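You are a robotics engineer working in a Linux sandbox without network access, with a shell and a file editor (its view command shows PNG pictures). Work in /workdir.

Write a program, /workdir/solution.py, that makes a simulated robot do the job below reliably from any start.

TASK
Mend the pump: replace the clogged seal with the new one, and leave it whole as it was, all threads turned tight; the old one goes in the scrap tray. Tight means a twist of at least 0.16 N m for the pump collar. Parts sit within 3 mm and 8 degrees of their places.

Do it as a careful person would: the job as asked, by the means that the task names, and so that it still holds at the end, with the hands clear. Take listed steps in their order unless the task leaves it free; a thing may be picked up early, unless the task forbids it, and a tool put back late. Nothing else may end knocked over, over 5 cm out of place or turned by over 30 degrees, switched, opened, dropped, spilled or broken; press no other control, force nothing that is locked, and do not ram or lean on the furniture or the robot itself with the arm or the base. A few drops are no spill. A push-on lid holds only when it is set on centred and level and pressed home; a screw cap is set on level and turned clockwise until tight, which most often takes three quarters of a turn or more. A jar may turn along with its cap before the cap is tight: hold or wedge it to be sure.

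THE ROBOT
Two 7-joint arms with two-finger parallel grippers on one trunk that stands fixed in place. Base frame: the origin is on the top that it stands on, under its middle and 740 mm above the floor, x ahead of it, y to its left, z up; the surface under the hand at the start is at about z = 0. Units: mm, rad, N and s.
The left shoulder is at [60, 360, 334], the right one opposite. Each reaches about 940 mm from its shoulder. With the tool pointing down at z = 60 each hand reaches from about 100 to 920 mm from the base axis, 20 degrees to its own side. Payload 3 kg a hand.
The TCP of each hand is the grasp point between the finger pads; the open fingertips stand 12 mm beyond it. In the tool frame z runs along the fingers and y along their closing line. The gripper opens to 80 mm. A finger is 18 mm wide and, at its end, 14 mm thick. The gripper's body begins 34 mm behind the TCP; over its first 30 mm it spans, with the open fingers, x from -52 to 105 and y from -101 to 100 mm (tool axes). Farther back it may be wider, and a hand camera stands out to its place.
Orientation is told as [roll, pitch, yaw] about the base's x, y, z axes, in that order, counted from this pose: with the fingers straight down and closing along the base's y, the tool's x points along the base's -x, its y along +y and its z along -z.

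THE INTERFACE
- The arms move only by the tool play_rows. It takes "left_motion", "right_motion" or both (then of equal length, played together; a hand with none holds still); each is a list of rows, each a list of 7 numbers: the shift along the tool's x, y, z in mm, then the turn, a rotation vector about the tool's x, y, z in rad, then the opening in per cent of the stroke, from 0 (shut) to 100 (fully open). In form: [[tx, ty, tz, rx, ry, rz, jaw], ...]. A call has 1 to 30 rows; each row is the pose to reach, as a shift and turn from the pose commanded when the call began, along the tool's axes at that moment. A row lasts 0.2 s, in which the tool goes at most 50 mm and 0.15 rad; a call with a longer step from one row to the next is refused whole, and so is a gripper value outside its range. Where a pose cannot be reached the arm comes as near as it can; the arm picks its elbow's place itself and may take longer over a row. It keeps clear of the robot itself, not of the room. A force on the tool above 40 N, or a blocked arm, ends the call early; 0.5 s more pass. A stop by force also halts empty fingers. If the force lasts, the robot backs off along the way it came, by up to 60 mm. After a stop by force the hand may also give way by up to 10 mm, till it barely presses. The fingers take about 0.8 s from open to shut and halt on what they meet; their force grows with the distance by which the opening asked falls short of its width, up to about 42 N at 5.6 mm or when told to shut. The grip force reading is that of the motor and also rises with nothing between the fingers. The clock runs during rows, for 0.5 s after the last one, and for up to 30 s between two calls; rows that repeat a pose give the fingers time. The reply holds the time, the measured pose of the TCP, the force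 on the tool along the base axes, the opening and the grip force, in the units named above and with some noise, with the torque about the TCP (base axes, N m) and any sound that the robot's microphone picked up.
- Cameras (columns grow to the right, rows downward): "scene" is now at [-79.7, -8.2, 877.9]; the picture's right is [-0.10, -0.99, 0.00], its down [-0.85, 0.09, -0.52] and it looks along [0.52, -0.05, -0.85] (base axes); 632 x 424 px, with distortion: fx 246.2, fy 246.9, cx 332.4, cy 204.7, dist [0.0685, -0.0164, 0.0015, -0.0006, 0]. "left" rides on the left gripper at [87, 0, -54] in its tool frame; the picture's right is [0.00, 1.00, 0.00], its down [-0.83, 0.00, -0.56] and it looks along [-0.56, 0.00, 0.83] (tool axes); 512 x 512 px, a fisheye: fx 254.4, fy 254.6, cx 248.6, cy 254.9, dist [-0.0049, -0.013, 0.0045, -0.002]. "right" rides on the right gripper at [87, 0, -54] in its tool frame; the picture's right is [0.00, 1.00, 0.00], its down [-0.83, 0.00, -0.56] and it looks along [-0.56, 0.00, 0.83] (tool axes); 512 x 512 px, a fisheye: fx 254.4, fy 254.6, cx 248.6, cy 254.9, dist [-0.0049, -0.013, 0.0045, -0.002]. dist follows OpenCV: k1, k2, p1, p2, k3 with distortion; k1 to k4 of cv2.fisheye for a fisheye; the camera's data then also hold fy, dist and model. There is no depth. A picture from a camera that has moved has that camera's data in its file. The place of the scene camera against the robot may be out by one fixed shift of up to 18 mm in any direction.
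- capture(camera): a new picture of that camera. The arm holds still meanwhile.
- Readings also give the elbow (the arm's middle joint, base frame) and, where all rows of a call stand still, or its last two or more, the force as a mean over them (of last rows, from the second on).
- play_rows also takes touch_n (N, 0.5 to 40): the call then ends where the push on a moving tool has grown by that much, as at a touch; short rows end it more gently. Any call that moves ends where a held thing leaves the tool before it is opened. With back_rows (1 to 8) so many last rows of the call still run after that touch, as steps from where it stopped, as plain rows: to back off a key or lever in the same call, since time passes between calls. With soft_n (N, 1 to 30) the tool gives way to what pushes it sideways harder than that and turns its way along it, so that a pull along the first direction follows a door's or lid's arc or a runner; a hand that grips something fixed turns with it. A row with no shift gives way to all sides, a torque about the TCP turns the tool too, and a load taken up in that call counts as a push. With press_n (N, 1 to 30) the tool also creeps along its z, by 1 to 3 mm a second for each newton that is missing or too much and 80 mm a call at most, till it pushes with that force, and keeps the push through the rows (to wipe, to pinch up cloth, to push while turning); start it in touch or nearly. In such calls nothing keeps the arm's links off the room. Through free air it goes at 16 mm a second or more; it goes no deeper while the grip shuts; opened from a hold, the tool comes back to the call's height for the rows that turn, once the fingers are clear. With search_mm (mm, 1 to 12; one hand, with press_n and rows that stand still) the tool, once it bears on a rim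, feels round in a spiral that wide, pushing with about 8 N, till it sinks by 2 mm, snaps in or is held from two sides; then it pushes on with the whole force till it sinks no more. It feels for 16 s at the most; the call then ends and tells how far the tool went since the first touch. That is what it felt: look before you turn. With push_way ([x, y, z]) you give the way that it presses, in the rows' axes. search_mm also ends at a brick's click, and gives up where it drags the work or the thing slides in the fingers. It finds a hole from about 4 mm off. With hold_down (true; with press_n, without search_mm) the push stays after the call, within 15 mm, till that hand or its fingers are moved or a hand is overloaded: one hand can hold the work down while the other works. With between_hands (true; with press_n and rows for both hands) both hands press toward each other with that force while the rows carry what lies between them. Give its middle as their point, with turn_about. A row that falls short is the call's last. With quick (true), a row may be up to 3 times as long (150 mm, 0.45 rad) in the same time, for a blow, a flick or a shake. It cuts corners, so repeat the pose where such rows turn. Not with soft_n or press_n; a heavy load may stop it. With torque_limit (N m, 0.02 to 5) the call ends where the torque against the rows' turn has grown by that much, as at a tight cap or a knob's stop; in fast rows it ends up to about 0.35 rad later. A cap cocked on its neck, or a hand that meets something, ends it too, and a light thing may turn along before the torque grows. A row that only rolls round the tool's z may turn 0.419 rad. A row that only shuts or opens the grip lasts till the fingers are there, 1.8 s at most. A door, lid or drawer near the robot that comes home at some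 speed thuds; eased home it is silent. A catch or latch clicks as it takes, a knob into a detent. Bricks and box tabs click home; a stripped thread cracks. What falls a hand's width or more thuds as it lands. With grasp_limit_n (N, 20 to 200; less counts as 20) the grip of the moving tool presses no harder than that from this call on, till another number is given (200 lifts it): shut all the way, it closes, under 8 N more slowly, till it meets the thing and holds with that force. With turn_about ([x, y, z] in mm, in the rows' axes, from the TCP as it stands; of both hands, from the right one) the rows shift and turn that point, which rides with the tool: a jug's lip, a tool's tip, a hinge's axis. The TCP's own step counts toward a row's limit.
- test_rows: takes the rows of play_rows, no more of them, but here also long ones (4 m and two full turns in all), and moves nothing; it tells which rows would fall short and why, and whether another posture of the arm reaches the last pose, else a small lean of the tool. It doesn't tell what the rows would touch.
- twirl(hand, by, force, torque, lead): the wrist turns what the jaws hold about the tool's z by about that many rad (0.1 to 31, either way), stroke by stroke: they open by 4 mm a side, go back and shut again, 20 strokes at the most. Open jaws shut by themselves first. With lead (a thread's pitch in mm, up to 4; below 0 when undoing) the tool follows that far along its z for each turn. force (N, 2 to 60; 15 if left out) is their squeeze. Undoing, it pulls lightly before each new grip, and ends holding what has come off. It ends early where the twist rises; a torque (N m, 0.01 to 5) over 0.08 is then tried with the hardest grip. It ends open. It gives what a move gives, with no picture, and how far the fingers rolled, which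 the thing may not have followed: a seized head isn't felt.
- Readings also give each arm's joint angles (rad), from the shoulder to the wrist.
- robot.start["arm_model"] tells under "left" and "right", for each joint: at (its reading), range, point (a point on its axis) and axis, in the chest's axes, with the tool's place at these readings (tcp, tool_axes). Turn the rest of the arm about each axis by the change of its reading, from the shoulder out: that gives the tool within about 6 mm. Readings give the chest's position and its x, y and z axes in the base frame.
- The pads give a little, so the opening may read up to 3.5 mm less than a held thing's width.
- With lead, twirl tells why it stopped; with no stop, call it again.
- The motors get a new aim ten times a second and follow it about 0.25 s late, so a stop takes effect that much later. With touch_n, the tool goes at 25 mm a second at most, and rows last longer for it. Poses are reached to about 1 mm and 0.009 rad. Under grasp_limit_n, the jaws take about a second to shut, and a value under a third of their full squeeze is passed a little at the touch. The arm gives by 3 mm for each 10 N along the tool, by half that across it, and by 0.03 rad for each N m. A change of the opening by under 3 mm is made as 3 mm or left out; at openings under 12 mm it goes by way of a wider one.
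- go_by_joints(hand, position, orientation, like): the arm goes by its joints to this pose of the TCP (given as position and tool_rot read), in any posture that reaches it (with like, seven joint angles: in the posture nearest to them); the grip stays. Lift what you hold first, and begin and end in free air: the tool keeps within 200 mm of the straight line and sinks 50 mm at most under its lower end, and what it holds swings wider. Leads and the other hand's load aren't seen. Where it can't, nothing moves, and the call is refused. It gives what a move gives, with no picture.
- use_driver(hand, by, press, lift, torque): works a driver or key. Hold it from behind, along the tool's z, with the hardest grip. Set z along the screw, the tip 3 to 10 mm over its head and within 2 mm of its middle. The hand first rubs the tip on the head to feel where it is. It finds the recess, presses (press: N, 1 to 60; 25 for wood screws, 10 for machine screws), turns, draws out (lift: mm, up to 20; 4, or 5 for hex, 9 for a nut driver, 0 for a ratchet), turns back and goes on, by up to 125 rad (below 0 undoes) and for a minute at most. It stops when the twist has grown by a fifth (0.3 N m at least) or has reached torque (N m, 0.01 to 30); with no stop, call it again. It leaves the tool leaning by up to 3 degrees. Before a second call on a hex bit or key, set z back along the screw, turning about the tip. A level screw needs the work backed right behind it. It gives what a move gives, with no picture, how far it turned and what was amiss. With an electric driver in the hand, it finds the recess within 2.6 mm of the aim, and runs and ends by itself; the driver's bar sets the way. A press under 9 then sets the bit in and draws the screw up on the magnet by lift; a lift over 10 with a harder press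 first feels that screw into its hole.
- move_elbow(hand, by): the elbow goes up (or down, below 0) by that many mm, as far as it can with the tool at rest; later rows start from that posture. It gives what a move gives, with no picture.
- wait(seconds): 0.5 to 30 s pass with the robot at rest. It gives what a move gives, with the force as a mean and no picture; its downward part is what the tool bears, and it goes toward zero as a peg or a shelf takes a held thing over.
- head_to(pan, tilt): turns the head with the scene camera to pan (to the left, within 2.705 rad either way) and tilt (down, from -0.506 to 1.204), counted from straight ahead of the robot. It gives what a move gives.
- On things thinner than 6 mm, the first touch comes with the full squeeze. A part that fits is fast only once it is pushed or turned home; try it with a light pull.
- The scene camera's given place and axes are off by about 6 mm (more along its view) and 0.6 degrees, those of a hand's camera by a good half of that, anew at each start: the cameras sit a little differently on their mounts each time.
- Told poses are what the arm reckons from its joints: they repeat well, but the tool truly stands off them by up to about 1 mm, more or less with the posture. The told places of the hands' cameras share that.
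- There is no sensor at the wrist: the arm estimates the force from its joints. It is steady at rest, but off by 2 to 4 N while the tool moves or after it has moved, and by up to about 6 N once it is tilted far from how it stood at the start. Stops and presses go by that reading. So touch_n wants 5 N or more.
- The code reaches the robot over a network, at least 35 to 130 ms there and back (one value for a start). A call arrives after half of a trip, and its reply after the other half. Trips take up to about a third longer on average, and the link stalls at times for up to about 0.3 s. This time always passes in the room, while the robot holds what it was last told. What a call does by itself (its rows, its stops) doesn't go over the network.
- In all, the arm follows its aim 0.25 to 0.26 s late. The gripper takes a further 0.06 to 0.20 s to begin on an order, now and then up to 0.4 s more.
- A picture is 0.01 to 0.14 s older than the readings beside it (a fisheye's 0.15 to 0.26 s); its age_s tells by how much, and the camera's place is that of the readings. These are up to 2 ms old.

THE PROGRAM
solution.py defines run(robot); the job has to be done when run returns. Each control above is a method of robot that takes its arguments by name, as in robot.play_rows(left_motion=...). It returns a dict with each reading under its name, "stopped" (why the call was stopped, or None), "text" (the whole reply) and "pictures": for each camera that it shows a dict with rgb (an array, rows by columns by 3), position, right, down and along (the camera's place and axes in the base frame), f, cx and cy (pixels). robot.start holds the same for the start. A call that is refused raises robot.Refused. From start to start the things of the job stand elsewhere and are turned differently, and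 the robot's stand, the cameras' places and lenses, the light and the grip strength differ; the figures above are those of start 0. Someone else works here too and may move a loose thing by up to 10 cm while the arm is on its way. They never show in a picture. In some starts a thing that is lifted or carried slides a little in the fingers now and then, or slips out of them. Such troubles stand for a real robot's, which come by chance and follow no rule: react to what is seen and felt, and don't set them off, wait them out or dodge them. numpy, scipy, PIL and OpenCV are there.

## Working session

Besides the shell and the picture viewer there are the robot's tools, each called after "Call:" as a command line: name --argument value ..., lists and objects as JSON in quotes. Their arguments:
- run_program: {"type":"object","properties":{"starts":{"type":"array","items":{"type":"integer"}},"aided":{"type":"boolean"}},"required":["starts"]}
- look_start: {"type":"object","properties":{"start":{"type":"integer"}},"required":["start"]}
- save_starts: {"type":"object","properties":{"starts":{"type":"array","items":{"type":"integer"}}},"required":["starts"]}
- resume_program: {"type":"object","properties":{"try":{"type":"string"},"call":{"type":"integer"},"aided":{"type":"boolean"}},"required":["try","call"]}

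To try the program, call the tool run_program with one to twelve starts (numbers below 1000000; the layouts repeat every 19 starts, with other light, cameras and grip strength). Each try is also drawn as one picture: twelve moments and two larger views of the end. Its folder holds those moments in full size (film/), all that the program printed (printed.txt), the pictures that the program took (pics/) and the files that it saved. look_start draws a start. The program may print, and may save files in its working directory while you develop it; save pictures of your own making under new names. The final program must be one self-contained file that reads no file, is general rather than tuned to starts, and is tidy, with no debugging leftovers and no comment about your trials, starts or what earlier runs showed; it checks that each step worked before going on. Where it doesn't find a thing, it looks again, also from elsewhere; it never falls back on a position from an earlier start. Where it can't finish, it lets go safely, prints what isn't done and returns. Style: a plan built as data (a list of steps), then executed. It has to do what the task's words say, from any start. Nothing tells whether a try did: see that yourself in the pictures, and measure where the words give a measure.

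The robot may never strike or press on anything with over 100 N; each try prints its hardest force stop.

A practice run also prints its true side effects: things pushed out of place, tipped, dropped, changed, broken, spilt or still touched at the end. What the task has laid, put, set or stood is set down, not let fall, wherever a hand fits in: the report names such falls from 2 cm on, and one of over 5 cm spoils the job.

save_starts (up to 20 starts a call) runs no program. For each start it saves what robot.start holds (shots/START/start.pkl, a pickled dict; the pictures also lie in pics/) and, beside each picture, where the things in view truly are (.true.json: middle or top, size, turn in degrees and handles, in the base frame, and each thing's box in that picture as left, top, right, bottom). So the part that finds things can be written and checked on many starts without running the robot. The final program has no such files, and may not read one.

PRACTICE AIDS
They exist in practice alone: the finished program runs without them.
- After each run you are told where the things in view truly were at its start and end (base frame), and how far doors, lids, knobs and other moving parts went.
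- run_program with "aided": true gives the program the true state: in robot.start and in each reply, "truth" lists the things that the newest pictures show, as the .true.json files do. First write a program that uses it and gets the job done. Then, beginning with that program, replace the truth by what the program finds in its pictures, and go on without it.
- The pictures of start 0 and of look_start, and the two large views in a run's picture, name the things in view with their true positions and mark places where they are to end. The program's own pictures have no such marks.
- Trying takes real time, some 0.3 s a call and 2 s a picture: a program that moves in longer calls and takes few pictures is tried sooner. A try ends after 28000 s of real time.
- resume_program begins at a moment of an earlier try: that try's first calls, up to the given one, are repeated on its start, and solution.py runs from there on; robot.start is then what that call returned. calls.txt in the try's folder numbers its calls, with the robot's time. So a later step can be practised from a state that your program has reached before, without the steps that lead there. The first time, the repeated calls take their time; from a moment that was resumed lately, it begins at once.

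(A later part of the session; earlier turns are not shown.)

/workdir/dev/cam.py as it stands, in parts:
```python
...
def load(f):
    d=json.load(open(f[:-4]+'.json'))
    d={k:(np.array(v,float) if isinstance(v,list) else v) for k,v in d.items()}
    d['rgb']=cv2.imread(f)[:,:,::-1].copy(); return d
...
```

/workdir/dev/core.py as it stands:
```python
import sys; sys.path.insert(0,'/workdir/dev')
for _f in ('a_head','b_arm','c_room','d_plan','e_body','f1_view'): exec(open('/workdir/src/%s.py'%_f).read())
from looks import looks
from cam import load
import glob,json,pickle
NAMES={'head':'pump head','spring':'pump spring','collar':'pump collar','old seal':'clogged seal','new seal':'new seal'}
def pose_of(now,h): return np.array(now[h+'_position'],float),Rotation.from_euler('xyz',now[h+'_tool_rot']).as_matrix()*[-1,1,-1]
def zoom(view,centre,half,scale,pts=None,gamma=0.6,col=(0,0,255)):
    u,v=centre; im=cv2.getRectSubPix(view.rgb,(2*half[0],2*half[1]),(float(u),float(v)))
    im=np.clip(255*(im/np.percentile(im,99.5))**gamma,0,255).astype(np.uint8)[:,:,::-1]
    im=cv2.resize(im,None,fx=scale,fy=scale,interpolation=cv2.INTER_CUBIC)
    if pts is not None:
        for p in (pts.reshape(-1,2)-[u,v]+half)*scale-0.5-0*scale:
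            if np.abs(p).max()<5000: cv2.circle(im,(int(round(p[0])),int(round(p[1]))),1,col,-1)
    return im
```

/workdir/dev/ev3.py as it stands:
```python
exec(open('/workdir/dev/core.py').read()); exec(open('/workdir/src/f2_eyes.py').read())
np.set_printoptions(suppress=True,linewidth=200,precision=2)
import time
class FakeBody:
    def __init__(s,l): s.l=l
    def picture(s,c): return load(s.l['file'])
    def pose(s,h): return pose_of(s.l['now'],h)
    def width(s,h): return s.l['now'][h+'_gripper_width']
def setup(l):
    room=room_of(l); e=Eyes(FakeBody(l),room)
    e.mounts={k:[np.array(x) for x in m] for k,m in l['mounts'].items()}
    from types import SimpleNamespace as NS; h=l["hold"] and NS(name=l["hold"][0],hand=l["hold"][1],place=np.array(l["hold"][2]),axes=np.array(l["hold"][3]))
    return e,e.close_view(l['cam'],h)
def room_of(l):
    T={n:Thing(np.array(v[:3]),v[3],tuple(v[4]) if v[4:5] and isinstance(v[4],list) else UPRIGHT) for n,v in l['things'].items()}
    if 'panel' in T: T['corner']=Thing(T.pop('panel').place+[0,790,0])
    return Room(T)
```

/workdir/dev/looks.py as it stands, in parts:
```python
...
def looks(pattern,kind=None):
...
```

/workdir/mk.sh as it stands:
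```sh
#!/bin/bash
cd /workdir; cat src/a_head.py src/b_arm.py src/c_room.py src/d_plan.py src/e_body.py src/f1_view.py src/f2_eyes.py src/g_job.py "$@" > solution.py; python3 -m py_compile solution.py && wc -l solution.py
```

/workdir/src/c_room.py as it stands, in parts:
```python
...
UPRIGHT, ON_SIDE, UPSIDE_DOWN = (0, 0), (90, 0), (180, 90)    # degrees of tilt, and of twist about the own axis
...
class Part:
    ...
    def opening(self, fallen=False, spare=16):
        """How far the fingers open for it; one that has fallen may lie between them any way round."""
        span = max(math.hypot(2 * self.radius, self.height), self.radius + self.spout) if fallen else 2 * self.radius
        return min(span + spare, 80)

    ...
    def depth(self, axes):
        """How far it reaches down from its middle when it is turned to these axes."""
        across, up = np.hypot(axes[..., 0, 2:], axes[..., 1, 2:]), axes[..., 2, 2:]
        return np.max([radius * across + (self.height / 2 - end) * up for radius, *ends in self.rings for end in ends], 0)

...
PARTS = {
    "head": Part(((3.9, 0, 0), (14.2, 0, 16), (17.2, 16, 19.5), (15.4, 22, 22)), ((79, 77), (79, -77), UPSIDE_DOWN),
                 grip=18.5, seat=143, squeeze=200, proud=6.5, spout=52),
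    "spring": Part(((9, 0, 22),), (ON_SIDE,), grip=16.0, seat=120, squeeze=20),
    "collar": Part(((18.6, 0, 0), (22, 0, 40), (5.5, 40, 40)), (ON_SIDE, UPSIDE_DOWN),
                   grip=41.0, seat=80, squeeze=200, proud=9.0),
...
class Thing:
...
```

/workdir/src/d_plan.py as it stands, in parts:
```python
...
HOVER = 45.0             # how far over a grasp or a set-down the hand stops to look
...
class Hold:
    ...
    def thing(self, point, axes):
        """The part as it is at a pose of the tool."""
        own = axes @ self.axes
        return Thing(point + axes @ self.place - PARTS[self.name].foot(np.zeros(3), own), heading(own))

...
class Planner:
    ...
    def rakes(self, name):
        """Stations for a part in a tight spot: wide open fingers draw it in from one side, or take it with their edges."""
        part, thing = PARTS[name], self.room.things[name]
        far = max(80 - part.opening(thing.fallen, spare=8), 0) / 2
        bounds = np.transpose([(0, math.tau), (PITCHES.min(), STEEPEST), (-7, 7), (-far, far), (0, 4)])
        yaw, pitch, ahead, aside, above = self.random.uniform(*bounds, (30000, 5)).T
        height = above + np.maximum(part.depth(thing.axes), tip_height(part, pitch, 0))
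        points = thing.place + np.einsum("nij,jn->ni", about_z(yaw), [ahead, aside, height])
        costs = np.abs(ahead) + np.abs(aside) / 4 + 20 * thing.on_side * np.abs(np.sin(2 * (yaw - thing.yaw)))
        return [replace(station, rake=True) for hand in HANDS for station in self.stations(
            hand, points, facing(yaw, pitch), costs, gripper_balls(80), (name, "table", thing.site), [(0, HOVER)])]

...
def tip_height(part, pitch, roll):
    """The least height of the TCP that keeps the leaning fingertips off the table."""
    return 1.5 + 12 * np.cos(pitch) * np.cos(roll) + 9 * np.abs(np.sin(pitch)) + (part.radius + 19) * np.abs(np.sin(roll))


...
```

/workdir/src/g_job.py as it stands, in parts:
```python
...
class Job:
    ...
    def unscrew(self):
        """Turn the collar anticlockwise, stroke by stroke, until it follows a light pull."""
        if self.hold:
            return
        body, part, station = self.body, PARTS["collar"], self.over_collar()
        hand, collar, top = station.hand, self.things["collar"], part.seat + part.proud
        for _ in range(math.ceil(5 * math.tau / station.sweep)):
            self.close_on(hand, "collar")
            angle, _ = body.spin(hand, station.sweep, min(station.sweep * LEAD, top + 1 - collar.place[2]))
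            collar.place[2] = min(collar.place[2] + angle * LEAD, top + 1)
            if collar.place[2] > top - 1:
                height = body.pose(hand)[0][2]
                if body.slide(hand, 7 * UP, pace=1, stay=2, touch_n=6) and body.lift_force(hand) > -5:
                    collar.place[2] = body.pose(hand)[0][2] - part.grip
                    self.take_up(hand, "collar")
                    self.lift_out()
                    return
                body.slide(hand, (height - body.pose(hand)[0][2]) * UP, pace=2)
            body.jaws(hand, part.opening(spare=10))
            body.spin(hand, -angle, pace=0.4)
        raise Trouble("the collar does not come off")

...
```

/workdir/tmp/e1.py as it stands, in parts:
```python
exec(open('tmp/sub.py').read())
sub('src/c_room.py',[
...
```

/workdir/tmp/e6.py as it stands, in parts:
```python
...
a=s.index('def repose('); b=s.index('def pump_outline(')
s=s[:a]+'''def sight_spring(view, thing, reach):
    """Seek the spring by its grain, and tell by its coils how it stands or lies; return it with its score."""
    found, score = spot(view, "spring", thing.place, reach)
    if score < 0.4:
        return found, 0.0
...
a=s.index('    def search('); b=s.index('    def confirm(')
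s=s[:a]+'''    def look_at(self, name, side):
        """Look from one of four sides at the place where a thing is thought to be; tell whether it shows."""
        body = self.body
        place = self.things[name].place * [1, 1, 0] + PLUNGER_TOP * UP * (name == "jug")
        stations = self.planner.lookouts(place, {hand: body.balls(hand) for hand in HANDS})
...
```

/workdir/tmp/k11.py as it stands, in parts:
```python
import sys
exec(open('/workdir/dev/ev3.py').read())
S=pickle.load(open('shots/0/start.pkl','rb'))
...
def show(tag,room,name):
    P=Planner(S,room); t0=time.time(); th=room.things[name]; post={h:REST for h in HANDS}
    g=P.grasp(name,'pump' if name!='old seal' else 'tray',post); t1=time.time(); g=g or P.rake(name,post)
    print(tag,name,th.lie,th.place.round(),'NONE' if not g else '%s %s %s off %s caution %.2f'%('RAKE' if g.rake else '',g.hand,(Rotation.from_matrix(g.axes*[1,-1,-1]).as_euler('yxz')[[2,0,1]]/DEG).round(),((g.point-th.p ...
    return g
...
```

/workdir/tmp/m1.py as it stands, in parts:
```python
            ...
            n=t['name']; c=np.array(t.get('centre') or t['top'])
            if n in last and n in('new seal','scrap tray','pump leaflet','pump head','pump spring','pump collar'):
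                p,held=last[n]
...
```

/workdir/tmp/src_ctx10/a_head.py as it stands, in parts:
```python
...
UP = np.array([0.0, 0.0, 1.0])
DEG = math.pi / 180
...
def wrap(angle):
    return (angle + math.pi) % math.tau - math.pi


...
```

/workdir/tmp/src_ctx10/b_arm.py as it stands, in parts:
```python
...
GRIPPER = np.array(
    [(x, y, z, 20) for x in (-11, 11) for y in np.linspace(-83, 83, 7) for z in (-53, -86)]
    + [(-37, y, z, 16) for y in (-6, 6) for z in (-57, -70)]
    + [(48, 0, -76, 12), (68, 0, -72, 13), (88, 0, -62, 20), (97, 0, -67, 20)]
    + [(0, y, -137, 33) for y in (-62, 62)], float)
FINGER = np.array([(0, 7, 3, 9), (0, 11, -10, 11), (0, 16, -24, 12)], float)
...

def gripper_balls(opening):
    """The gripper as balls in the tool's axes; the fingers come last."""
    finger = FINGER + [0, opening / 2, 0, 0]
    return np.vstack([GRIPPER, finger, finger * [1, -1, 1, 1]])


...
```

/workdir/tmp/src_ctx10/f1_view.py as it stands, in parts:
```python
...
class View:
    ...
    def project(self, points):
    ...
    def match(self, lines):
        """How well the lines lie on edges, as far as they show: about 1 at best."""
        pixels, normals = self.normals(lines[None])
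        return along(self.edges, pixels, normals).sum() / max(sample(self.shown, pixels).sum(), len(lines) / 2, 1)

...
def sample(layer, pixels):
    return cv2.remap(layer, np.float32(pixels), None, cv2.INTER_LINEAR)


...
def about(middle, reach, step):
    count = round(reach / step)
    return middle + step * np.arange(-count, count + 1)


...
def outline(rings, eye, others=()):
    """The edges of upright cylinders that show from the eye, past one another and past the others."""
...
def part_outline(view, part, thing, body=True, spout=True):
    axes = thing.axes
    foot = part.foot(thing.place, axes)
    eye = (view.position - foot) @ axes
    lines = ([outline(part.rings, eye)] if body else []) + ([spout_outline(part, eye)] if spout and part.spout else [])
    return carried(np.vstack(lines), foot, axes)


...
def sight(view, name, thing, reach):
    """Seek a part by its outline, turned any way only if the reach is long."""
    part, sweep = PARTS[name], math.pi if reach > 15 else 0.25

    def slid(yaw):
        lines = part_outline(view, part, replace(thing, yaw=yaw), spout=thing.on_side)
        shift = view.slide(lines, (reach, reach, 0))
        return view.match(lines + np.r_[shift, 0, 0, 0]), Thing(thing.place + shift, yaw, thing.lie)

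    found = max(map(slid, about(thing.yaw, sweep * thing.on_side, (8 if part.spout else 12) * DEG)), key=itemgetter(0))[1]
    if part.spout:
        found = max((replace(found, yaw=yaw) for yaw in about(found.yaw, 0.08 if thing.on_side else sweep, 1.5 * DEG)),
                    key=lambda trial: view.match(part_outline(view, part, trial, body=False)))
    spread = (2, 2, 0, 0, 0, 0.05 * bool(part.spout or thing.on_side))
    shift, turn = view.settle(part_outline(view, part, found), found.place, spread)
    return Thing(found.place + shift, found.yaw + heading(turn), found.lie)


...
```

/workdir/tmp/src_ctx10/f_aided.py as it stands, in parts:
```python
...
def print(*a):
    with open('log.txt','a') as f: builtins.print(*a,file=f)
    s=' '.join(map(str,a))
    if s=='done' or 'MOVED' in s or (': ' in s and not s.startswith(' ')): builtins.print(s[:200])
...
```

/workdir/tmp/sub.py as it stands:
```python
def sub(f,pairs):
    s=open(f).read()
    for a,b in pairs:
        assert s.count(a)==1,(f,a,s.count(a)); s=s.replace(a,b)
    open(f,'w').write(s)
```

View /workdir/runs/043_start398/film.png

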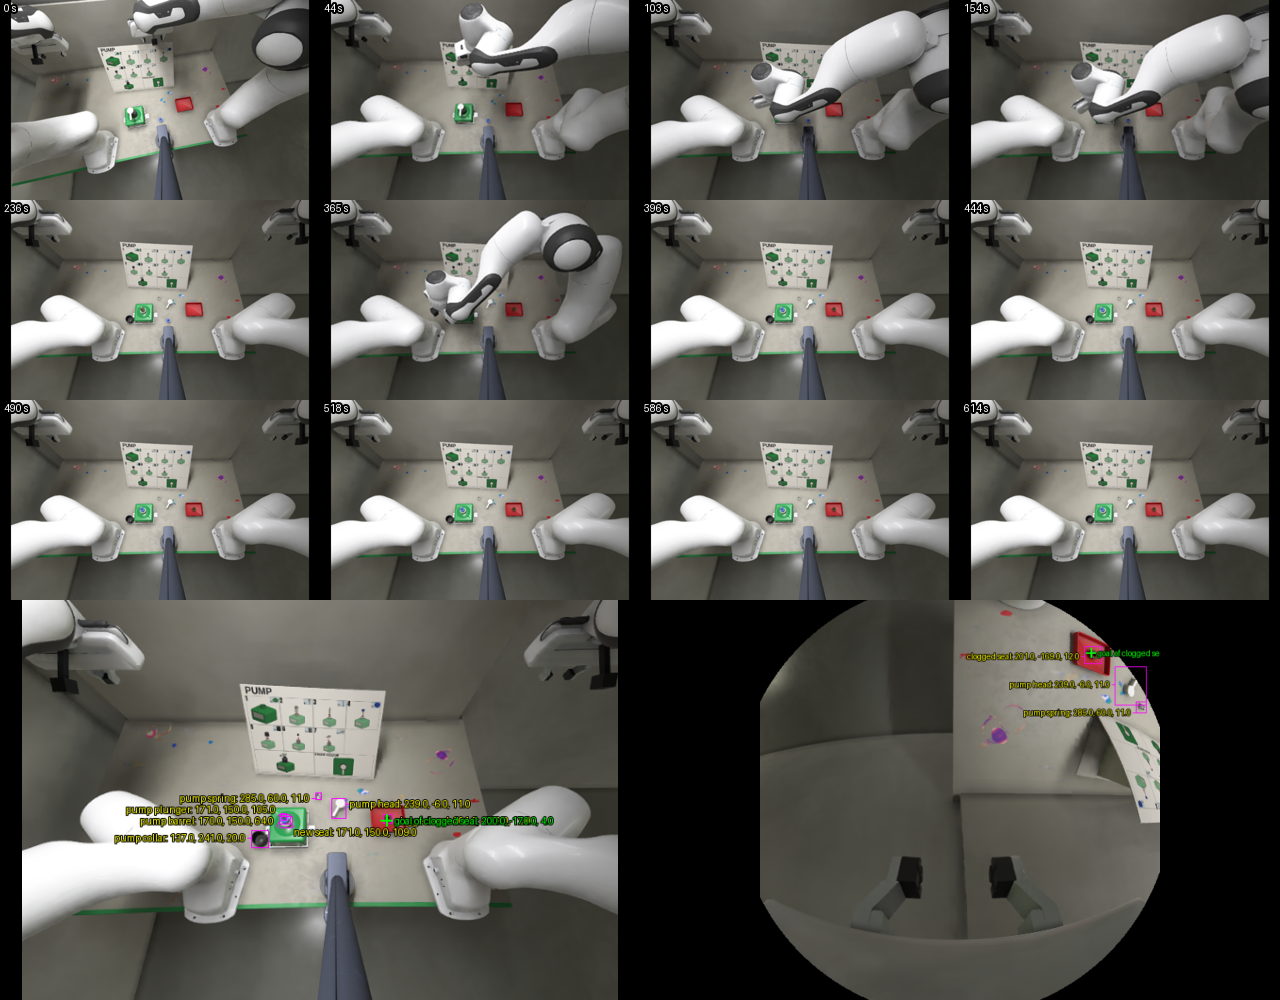

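```bash
cd /workdir && export OMP_NUM_THREADS=1 && cat dev/looks.py && cat > tmp/h1.py <<'EOF'
exec(open('/workdir/dev/ev3.py').read())
L=looks('runs/043_start392'); part=PARTS['head']; ims=[]
for i in (10,45,47,49,51,53):
    l=L[i-1]; e,v=setup(l); t=[t for t in l['truth'] if t['name']=='pump head'][0]; yaw=(t['yaw']-90)*DEG
    p=np.array([*t['centre'][:2],72. if i==10 else 0]); p[:2]-=17.5*np.array([math.cos(yaw),math.sin(yaw)])
    th=sight(v,'head',Thing(p,yaw),5)
    ys=about(yaw,math.pi,1.5*DEG); m=np.array([v.match(part_outline(v,part,replace(th,yaw=y),body=False)) for y in ys])
    sh=np.array([sample(v.shown,v.project(part_outline(v,part,replace(th,yaw=y),body=False)[None,:,:3])).mean() for y in ys])
    near=np.abs(ys-yaw)<0.2
    print(i,'true %.2f shown %.2f'%(m[near].max(),sh[near].mean()),'best other %.2f at %.0f'%(m[~near].max(),(ys[~near][m[~near].argmax()]-yaw)/DEG),'known yaw off %.0f'%(wrap(l['things']['head'][3]-yaw)/DEG))
    ims.append(zoom(v,v.project(p+10*UP),(80,80),2))
cv2.imwrite('tmp/h1.png',np.vstack([np.hstack(ims[:3]),np.hstack(ims[3:])]))
EOF
python3 tmp/h1.py
```

```text
import json,glob,os,numpy as np,cv2
from cam import load
def looks(pattern,kind=None):
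    out=[]
    for d in sorted(glob.glob('/workdir/runs/'+pattern)):
        if not os.path.exists(d+'/looks.json'): continue
        L=json.load(open(d+'/looks.json')); F=[f for f in sorted(glob.glob(d+'/pics/*.png'),key=lambda f:int(os.path.basename(f).split('_')[0])) if not os.path.basename(f).startswith('000_')]
        for l,f in zip(L,F):
            assert l['cam'] in f,(l['cam'],f)
            l['file']=f; l['run']=os.path.basename(d); l['T']={t['name']:dict(t,centre=t.get('centre') or t['top']) for t in l['truth']}
            if kind is None or l['what'][0] in kind: out.append(l)
    return outTraceback (most recent call last):
  File "/workdir/tmp/h1.py", line 4, in <module>
    l=L[i-1]; e,v=setup(l); t=[t for t in l['truth'] if t['name']=='pump head'][0]; yaw=(t['yaw']-90)*DEG
      ~^^^^^
IndexError: list index out of range
```

View /workdir/tmp/h1.png

```text
The path /workdir/tmp/h1.png does not exist. Please provide a valid path.
```

```bash
cd /workdir && export OMP_NUM_THREADS=1 && sed -i "s#looks('runs/043#looks('043#" tmp/h1.py && python3 tmp/h1.py
```

```text
10 true 0.42 shown 1.00 best other 0.48 at -166 known yaw off 1
45 true 0.58 shown 1.00 best other 0.20 at 140 known yaw off -158
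47 true 0.66 shown 1.00 best other 0.17 at 125 known yaw off -174
49 true 0.70 shown 1.00 best other 0.21 at 128 known yaw off 171
51 true 0.73 shown 1.00 best other 0.17 at -12 known yaw off 155
53 true 0.63 shown 1.00 best other 0.21 at -40 known yaw off 1
```

View /workdir/tmp/h1.png

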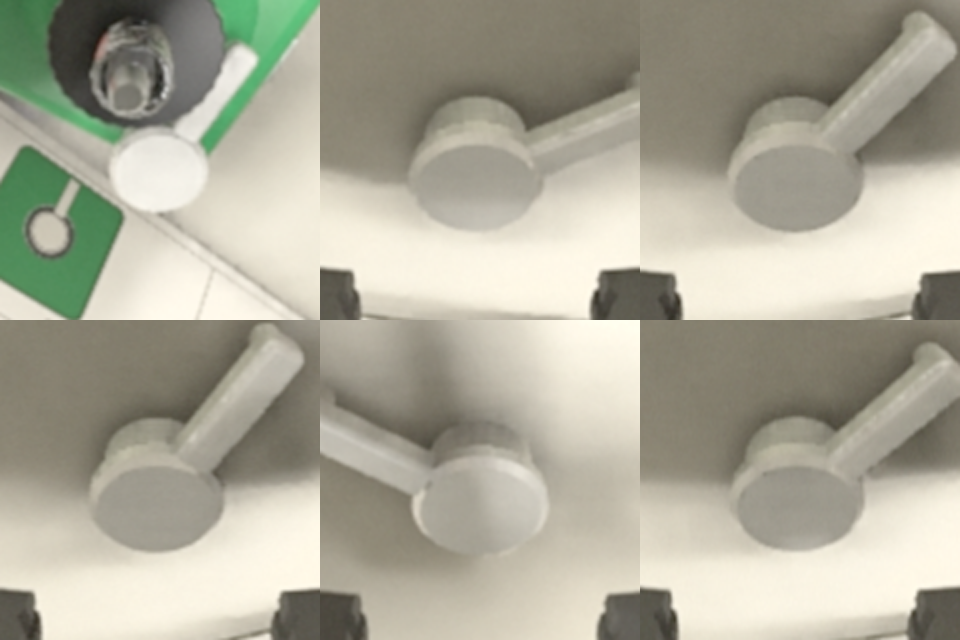

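```bash
cd /workdir && export OMP_NUM_THREADS=1 && cat > tmp/e2.py <<'EOF'
exec(open('tmp/sub.py').read())
sub('src/b_arm.py',[('''def gripper_balls(opening):
    """The gripper as balls in the tool's axes; the fingers come last."""
    finger = FINGER + [0, opening / 2, 0, 0]
    return np.vstack([GRIPPER, finger, finger * [1, -1, 1, 1]])
''','''def gripper_balls(*openings):
    """The gripper as balls in the tool's axes; the fingers come last, once for each opening."""
    fingers = np.vstack([FINGER + [0, opening / 2, 0, 0] for opening in openings])
    return np.vstack([GRIPPER, fingers, fingers * [1, -1, 1, 1]])
''')])
sub('src/d_plan.py',[('''(-7, 7), (-far, far), (0, 4)])
        yaw, pitch, ahead, aside, above = self.random.uniform(*bounds, (30000, 5)).T
        height = above + np.maximum(part.depth(thing.axes), tip_height(part, pitch, 0))
''','''(-7, 7), (-far, far), (0, 1)])
        yaw, pitch, ahead, aside, share = self.random.uniform(*bounds, (30000, 5)).T
        low = np.maximum(part.depth(thing.axes), tip_height(part, pitch, 0))
        height = low + share * np.maximum(part.depth(thing.axes) + 8 - low if thing.on_side else part.height + 3 - low, 3)
'''),
('costs, gripper_balls(80), (name, "table", thing.site), [(0, HOVER)])]','costs, gripper_balls(80, 55, 30), (name, "table", thing.site), [(0, HOVER)])]')])
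sub('src/f1_view.py',[('''    """Seek a part by its outline, turned any way only if the reach is long."""
    part, sweep = PARTS[name], math.pi if reach > 15 else 0.25
''','''    """Seek a part by its outline. Unless the reach is long, it is expected to be turned about as it was."""
    part, sweep = PARTS[name], math.pi if reach > 15 else 0.25
'''),
('''    found = max(map(slid, about(thing.yaw, sweep * thing.on_side, (8 if part.spout else 12) * DEG)), key=itemgetter(0))[1]
    if part.spout:
        found = max((replace(found, yaw=yaw) for yaw in about(found.yaw, 0.08 if thing.on_side else sweep, 1.5 * DEG)),
                    key=lambda trial: view.match(part_outline(view, part, trial, body=False)))
''','''    def spout_match(trial):
        return view.match(part_outline(view, part, trial, body=False)) + 0.3 * (abs(wrap(trial.yaw - thing.yaw)) < sweep + 0.1)

    found = max(map(slid, about(thing.yaw, sweep * thing.on_side, (8 if part.spout else 12) * DEG)), key=itemgetter(0))[1]
    if part.spout:
        yaws = about(found.yaw, 0.08 if thing.on_side else sweep if thing.site == "pump" else math.pi, 1.5 * DEG)
        found = max((replace(found, yaw=yaw) for yaw in yaws), key=spout_match)
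''')])
EOF
python3 tmp/e2.py && ./mk.sh src/z_dev.py && cat > tmp/k13.py <<'EOF'
import sys; sys.argv.append('x')
exec(open('/workdir/tmp/k11.py').read())
for run,name,th in (('043_start398','collar',None),('039_start386','new seal',None),('039_start383','old seal',Thing(np.array([106.,66,0]),0,UPSIDE_DOWN)),('038_start370','spring',Thing(np.array([380.,-80,0]),0.1,ON_SIDE))):
    room=room_of(json.load(open('runs/%s/looks.json'%run))[-2])
    if th: room.things[name]=th
    show(run,room,name)
EOF
python3 tmp/k13.py &
cat > tmp/h2.py <<'EOF'
exec(open('/workdir/dev/ev3.py').read())
out=[]
for l in looks('043*')+looks('039*'):
    t=l['T'].get('pump head'); k=l['things'].get('head')
    if l['cam']=='scene' or not t or not k or k[2]>75 or t.get('tilt') or not l['mounts'] or 'head' in l['lost']: continue
    if math.dist(pose_of(l['now'],l['cam'])[0][:2],k[:2])>30: continue
    e,v=setup(l); th=sight(v,'head',e.room.things['head'],12); out.append(wrap(th.yaw-(t['yaw']-90)*DEG)/DEG)
    if abs(out[-1])>3: print(l['run'],l['file'][-14:],out[-1])
print(len(out),np.percentile(np.abs(out),[50,90,100]))
EOF
python3 tmp/h2.py; wait
```

```text
2051 solution.py
043_start392 /100_right.png -165.55090606648824
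53 [  0.76   1.57 165.55]
043_start398 collar (180, 90) [139. 241.   0.] NONE 0s+12s
039_start386 new seal (0, 0) [ 57. -46.   0.] RAKE left [113. -46.  -0.] off [-2.  4. 19.] caution 0.40 1s+7s
039_start383 old seal (180, 90) [106.  66.   0.] RAKE right [-108.    8.    0.] off [ 6. 19. 18.] caution 0.40 0s+7s
038_start370 spring (90, 0) [380. -80.   0.] RAKE right [142. -33.   0.] off [ 0. 21. 18.] caution 0.70 0s+4s
```

```bash
cd /workdir && for r in 043_start391 043_start393 039_start385; do grep -E "see #[12] |pull the head" runs/$r/log.txt | cut -c1-200 | head -5; grep "see .* head" runs/$r/log.txt | head -1 | cut -c1-200; cut -c1-210 runs/$r/log.txt | grep -v "glance.*[0-9]$" | tail -16; echo; done; python3 - <<'EOF'
import json,glob,numpy as np
R=[]
for d in sorted(glob.glob('/workdir/runs/03[789]*')+glob.glob('/workdir/runs/04[13]*')):
    if 'mended' not in open(d+'/printed.txt').read(): continue
    L=json.load(open(d+'/looks.json'))
    H=[t for l in L for t in l['truth'] if t['name']=='pump head']
    R.append((H[-1]['yaw']-H[0]['yaw'],*(np.array(H[-1]['centre'])-H[0]['centre'])))
R=np.array(R); print(len(R)); print(np.sort(R[:,0])); print(np.sort(np.linalg.norm(R[:,1:],axis=1)).round(1))
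EOF
```

```text
  86 pull the head off: done
  59    see #7 right head True [120.   99.6   0. ] shift [-0.7 -0.4  0. ] err [-0.  -0.4  0. ] yaw 179.2 [0.45] 
 516    see #41 right spring True [121.1  99.9   0. ] shift [-0.2 -0.   0. ] err [ 1.1 -0.1  0. ] yaw 345.8 [0.6] 
 516 put the spring back: done
 528   station left [-28.6  80.5  18.5] [-54. -42.   0.]
 541    see #43 left head True [-28.5  80.8   0. ] shift [0.1 0.3 0. ] err [-0.5  0.5  0. ] yaw -0.2 yaw 345.8 [0.63] 
 546    lower left to 18.5: +0.2 [1.3, 3.5, 1.6]
 547    width 32.4
 551   station left [121.4  99.6 161.7] [139. -42.   0.]
 569    see #45 left jug True [119.7  99.9   0. ] shift [-1.4  0.   0. ] err [-0.3 -0.1  0. ]  [0.49] held err [ 0.4 -0.8  0.3] yaw 3.2
 573    lower left to 168.2: -0.2 [-0.6, -1.6, 0.6]
 580    | play_rows heard: snap
 581    pressed True [120.  100.  143.3]
 584    see #46 left head True [120.4  99.8   0. ] shift [ 0.6 -0.1  0. ] err [ 0.4 -0.2  0. ] yaw 175.6 [0.5] 
 584 press the head on: done
 584 check the spout: done
 591 take the hands clear: done
 591 The pump is mended.

 107 pull the head off: done
  77    see #7 right head True [170.1 149.8   0. ] shift [ 0.4 -0.1  0. ] err [ 0.1 -0.2  0. ] yaw 178.9 [0.55] 
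 729   station right [ 404.9 -210.6  120. ] [-45.   0.   0.]
 736    see #67 right head True [ 404.9 -210.1    0. ] shift [-0.   0.5  0. ] err [-0.4 -0.1  0. ] yaw -0.2 yaw -48.2 [0.53] 
 742   station right [ 404.9 -210.1   18.5] [-18.   0.   0.]
 745    see #69 right head True [ 403.9 -210.1    0. ] shift [-1. -0.  0.] err [-1.4 -0.1  0. ] yaw -0.3 yaw -48.3 [0.38, 0.38, 0.27, 0.2] 
 752    lower right to 18.5: -0.4 [-0.6, 0.0, -0.1]
 753    width 32.5
 757   station right [170.  150.1 161.1] [-151.    0.   -0.]
 769    see #71 right jug True [169.8 148.9   0. ] shift [-0.4 -1.4  0. ] err [-0.2 -1.1  0. ]  [0.6] held err [18.1 -0.9  2.4] yaw 2.0 TILT 2
 773    lower right to 167.6: +0.2 [0.2, 0.2, 1.3]
 784    | play_rows heard: snap
 786    pressed True [170.2 150.  142.9]
 789    see #72 right head True [170.  149.1   0. ] shift [0.2 0.2 0. ] err [-0.  -0.9  0. ] yaw 177.5 [0.5] 
 789 press the head on: done
 789 check the spout: done
 797 take the hands clear: done
 797 The pump is mended.

  92 pull the head off: done
  64    see #7 right head True [170.2 150.2   0. ] shift [0.6 0.3 0. ] err [0.2 0.2 0. ] yaw 179.9 [0.39] 
 483    see #38 right spring True [170.3 150.1   0. ] shift [-0.  -0.4  0. ] err [0.3 0.1 0. ] yaw -110.9 [0.57] 
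 483 put the spring back: done
 486   station right [285.2 301.2  18.5] [-86.   0.   0.]
 490    see #40 right head True [285.3 301.3   0. ] shift [0.1 0.1 0. ] err [0.3 0.9 0. ] yaw -0.9 yaw -110.9 [0.62] 
 494    lower right to 18.5: -0.2 [0.8, 1.3, -0.1]
 495    width 32.5
 498   station right [170.3 150.  161.4] [-155.    0.   -0.]
 505    see #42 right jug True [169.9 149.3   0. ] shift [-0.4 -0.7  0. ] err [-0.1 -0.7  0. ]  [0.62] held err [1.6 0.9 0.3] yaw 3.1
 508    lower right to 167.9: -0.4 [0.7, 0.9, 5.0]
 518    | play_rows heard: snap
 519    pressed True [170.4 151.  142.6]
 523    see #43 right head True [170.4 149.8   0. ] shift [0.4 0.5 0. ] err [ 0.4 -0.2  0. ] yaw -182.9 [0.52] 
 523 press the head on: done
 523 check the spout: done
 531 take the hands clear: done
 531 The pump is mended.

44
[-4. -4. -3. -1. -1. -1. -1. -1. -1. -1. -1. -1. -1. -1. -1. -1. -1.  0.
  0.  0.  0.  0.  0.  0.  0.  0.  0.  0.  0.  0.  0.  0.  0.  0.  0.  1.
  1.  1.  1.  1.  1.  1.  1.  2.]
[0.  0.  0.  0.  0.  0.  0.  0.  0.  0.  0.  0.  0.  0.  0.  0.  0.  0.
 0.  0.  1.  1.  1.  1.  1.  1.  1.  1.  1.  1.  1.  1.  1.  1.  1.  1.
 1.  1.4 1.4 1.4 1.4 1.4 1.4 2.2]
```

```bash
cd /workdir && cat > tmp/e3.py <<'EOF'
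exec(open('tmp/sub.py').read())
sub('src/g_job.py',[('''        if self.hold:
            return
        body, part, station''','''        if self.hold or self.things["collar"].site != "pump":
            return
        body, part, station''')])
EOF
python3 tmp/e3.py; ./mk.sh && python3 - <<'EOF'
import ast,re,collections
s=open('/workdir/solution.py').read(); t=ast.parse(s)
words=collections.Counter(re.findall(r'[A-Za-z_]\w*',s))
names=set()
for n in ast.walk(t):
    if isinstance(n,(ast.FunctionDef,ast.ClassDef)): names.add(n.name)
    if isinstance(n,ast.alias): names.add((n.asname or n.name))
for n in t.body:
    if isinstance(n,ast.Assign):
        for x in ast.walk(n.targets[0]):
            if isinstance(x,ast.Name): names.add(x.id)
print('once:',[n for n in names if words[n]<2])
for f in ast.walk(t):
    if isinstance(f,ast.FunctionDef):
        st={x.id for x in ast.walk(f) if isinstance(x,ast.Name) and isinstance(x.ctx,ast.Store)}|{a.arg for a in f.args.args}
        ld={x.id for x in ast.walk(f) if isinstance(x,ast.Name) and isinstance(x.ctx,ast.Load)}
        u=st-ld-{'_','self'}
        if u: print(f.name,u)
L=s.split('\n'); print(collections.Counter(min(len(l)//10*10,150) for l in L if len(l)>=110))
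for i,l in enumerate(L):
    if len(l)>130: print(i+1,len(l),l.strip()[:150])
EOF
```

```text
1967 solution.py
once: []
Counter({110: 73, 120: 33, 130: 12, 140: 2})
371 143 board = box_distance(points @ turned([0, LEAFLET_LEAN, 0]), (3, 0, LEAFLET_LENGTH / 2), (3, LEAFLET_WIDTH / 2, LEAFLET_LENGTH / 2))
500 132 own = np.linalg.norm(wrist[:, :, None, :3] - barrel[:, None, :, :3], axis=-1) - wrist[:, :, None, 3] - barrel[:, None, :, 3]
576 131 topward = max(17 - (part.height / 2 if thing.on_side else part.radius), 3.5)    # for the tips to clear the table later
643 137 costs = np.linalg.norm(places - jug.place, axis=1) / 15 + np.maximum(60 - spare, 0) / 3 + fallen * np.maximum(150 - spare, 0) / 2
724 131 pullers = self.stations(hand, head.place + part.grip * UP, facing(head.yaw + yaws, pitches), tilt_cost(pitches, 0) / 2,
735 136 for i, k, opening in ((0, 4, part.opening()), (4, 4, part.opening()), (2, 0, 34), (2, 2, 34), (4, 0, 34))], 0)
817 133 nearby = arm.solve(points + self.random.normal(30 * UP, 50, (12, 3)), turned(self.random.normal(0, 0.3, (12, 3))) @ axes,
941 136 return self.hop(hand, (self.joints(hand) + posture) / 2, None, splits - 1) and self.hop(hand, posture, pose, splits - 1)
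1159 148 layers = [(points, (layer * view.shown).astype(np.float32)) for points, layer in ((self.inside, 2 * tint - 1), (self.outside, -1.5 * tint))]
1194 136 "spring": Pattern("grain", np.vstack([ring(5, 2, 6), ring(9.5, 7, 12), ring(9.5, 13, 12), ring(5, 18, 6)]), ring(26, 10, 24), 3, 0),
1465 132 found, score = max((found, score), self.candidate(view, name, stray[0], 20, lies) if lost else stray, key=itemgetter(1))
1602 135 shift, turn = math.dist(thing.place, before.place), wrap(thing.yaw - before.yaw) * bool(PARTS[name].spout or thing.on_side)
```

```bash
cd /workdir && for f in a_head b_arm c_room d_plan e_body f1_view f2_eyes g_job; do awk -v f=$f 'length>120{print f":"FNR":"$0}' src/$f.py; done
```

```text
c_room:50:        return np.max([radius * across + (self.height / 2 - end) * up for radius, *ends in self.rings for end in ends], 0)
c_room:134:        return {name: self.distances(name, points) - self.caution * BERTHS.get(name, 4) for name in (*self.things, "robot")}
c_room:151:            board = box_distance(points @ turned([0, LEAFLET_LEAN, 0]), (3, 0, LEAFLET_LENGTH / 2), (3, LEAFLET_WIDTH / 2, LEAFLET_LENGTH / 2))
d_plan:107:        own = np.linalg.norm(wrist[:, :, None, :3] - barrel[:, None, :, :3], axis=-1) - wrist[:, :, None, 3] - barrel[:, None, :, 3]
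d_plan:110:        return np.column_stack([self.room.slack(moving, touch, len(balls) - len(GRIPPER)), gaps(outline, neighbour) - 12,
d_plan:116:        return posed(np.array([(0, 0, 0, 0), (0, 80, -60, 0), (80, 0, -60, 0)], float), *self.arms[hand].tool(q))[..., :3]
d_plan:151:        return [Station(hand, points[chosen[i]], axes[chosen[i]], path[i], cost[i]) for i in np.argsort(cost) if slack[i] > 0]
d_plan:183:            topward = max(17 - (part.height / 2 if thing.on_side else part.radius), 3.5)    # for the tips to clear the table later
d_plan:187:        return self.stations(hand, points, axes, tilt_cost(pitch, roll) + 100 * askew, gripper_balls(part.opening(thing.fallen)),
d_plan:196:        """Stations for a part in a tight spot: wide open fingers draw it in from one side, or take it with their edges."""
d_plan:202:        height = low + share * np.maximum(part.depth(thing.axes) + 8 - low if thing.on_side else part.height + 3 - low, 3)
d_plan:206:            hand, points, facing(yaw, pitch), costs, gripper_balls(80, 55, 30), (name, "table", thing.site), [(0, HOVER)])]
d_plan:221:        costs = costs[index] + 15 * hold.fallen * np.cos(yaws - self.random.choice(YAWS))    # try a fallen part another way
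d_plan:226:            ends = self.stations(hold.hand, part.foot(places[index], own) - axes @ hold.place, axes, costs, balls, touch,
d_plan:250:        costs = np.linalg.norm(places - jug.place, axis=1) / 15 + np.maximum(60 - spare, 0) / 3 + fallen * np.maximum(150 - spare, 0) / 2
d_plan:276:                for grasp in self.ranked(self.grasps(hand, name, pitch, roll), postures)[:4 if part.spout or thing.fallen else 1]:
d_plan:297:        end = self.set_down(Hold.of(name, thing, hand, grasp.point, grasp.axes), goal, grasp.path[-1], limit - grasp.cost)
d_plan:324:        x, y, yaw, pitch, roll = combinations(*[(-38, -19, 0, 19, 38)] * 2, YAWS[::4], np.array([-58, -45, -30, 30, 45]) * DEG,
d_plan:331:            pullers = self.stations(hand, head.place + part.grip * UP, facing(head.yaw + yaws, pitches), tilt_cost(pitches, 0) / 2,
d_plan:334:            holders = self.stations(other(hand), tips, press, lean, gripper_balls(0), ("jug",), [(14, 0), (20, 40)], tries=4000)
d_plan:342:                          for i, k, opening in ((0, 4, part.opening()), (4, 4, part.opening()), (2, 0, 34), (2, 2, 34), (4, 0, 34))], 0)
d_plan:349:                        and self.route(puller.hand, REST, puller.path[-1], gripper_balls(part.opening()), holder.path[-1])):
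d_plan:367:                free = (self.slack(hand, lines.reshape(-1, 7), balls, beside=beside) > floor).all(1).reshape(shares.shape)
d_plan:424:            nearby = arm.solve(points + self.random.normal(30 * UP, 50, (12, 3)), turned(self.random.normal(0, 0.3, (12, 3))) @ axes,
d_plan:436:    return 1.5 + 12 * np.cos(pitch) * np.cos(roll) + 9 * np.abs(np.sin(pitch)) + (part.radius + 19) * np.abs(np.sin(roll))
e_body:46:        rows = np.column_stack([np.array(shifts) @ axes, np.outer(spins, axes[2]), np.full(len(spins), self.opening[hand] / 0.8)])
e_body:82:        """Go down in a straight line to a height of the TCP, or by overrun below it; return the height at which it ends.
e_body:106:                return self.hop(hand, (self.joints(hand) + posture) / 2, None, splits - 1) and self.hop(hand, posture, pose, splits - 1)
f1_view:96:        """The small shift and turn about the pivot that fit the lines to the edges; spread tells how far they may go."""
f1_view:100:            pixels, normals = self.normals(carried(lines - np.r_[pivot, 0, 0, 0], pivot + moves[:, :3], turned(moves[:, 3:])))
f1_view:171:        """Scores poses (x, y, yaw) at a height: 1 where it is seen whole, 0 where it is hidden and -1 where it is missing."""
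f1_view:173:        layers = [(points, (layer * view.shown).astype(np.float32)) for points, layer in ((self.inside, 2 * tint - 1), (self.outside, -1.5 * tint))]
f1_view:208:    "spring": Pattern("grain", np.vstack([ring(5, 2, 6), ring(9.5, 7, 12), ring(9.5, 13, 12), ring(5, 18, 6)]), ring(26, 10, 24), 3, 0),
f1_view:209:    "standing spring": Pattern("grain", np.vstack([ring(8.5, up, 12) for up in (2, 9, 16, 23)]), ring(24, 11, 24), 3, 0),
f1_view:296:        return view.match(part_outline(view, part, trial, body=False)) + 0.3 * (abs(wrap(trial.yaw - thing.yaw)) < sweep + 0.1)
f1_view:298:    found = max(map(slid, about(thing.yaw, sweep * thing.on_side, (8 if part.spout else 12) * DEG)), key=itemgetter(0))[1]
f1_view:330:    lying = max((Thing(found.place, yaw, ON_SIDE) for yaw in about(thing.yaw, math.pi / 2, 5 * DEG)), key=partial(coiling, view))
f2_eyes:92:        """Places where a lost part may be: they look otherwise than at first, and no other thing is known to be there."""
f2_eyes:135:            stray = max((self.candidate(view, name, Thing(self.room.floor(known.place + tile), known.yaw), 25, [UPRIGHT])
f2_eyes:137:            found, score = max((found, score), self.candidate(view, name, stray[0], 20, lies) if lost else stray, key=itemgetter(1))
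f2_eyes:145:                 or any(self.room.distances(thing, axis).min() < 4 for thing in self.room.things.keys() - {name, "tray"}))
g_job:84:        """Look for a thing from all sides; a part may have rolled away, so it is also sought where the table has changed."""
g_job:94:                if self.look_at(name, side) and (name not in self.lost or self.look_at(name, side)) and name not in self.lost:
g_job:123:            shift, turn = math.dist(thing.place, before.place), wrap(thing.yaw - before.yaw) * bool(PARTS[name].spout or thing.on_side)
```

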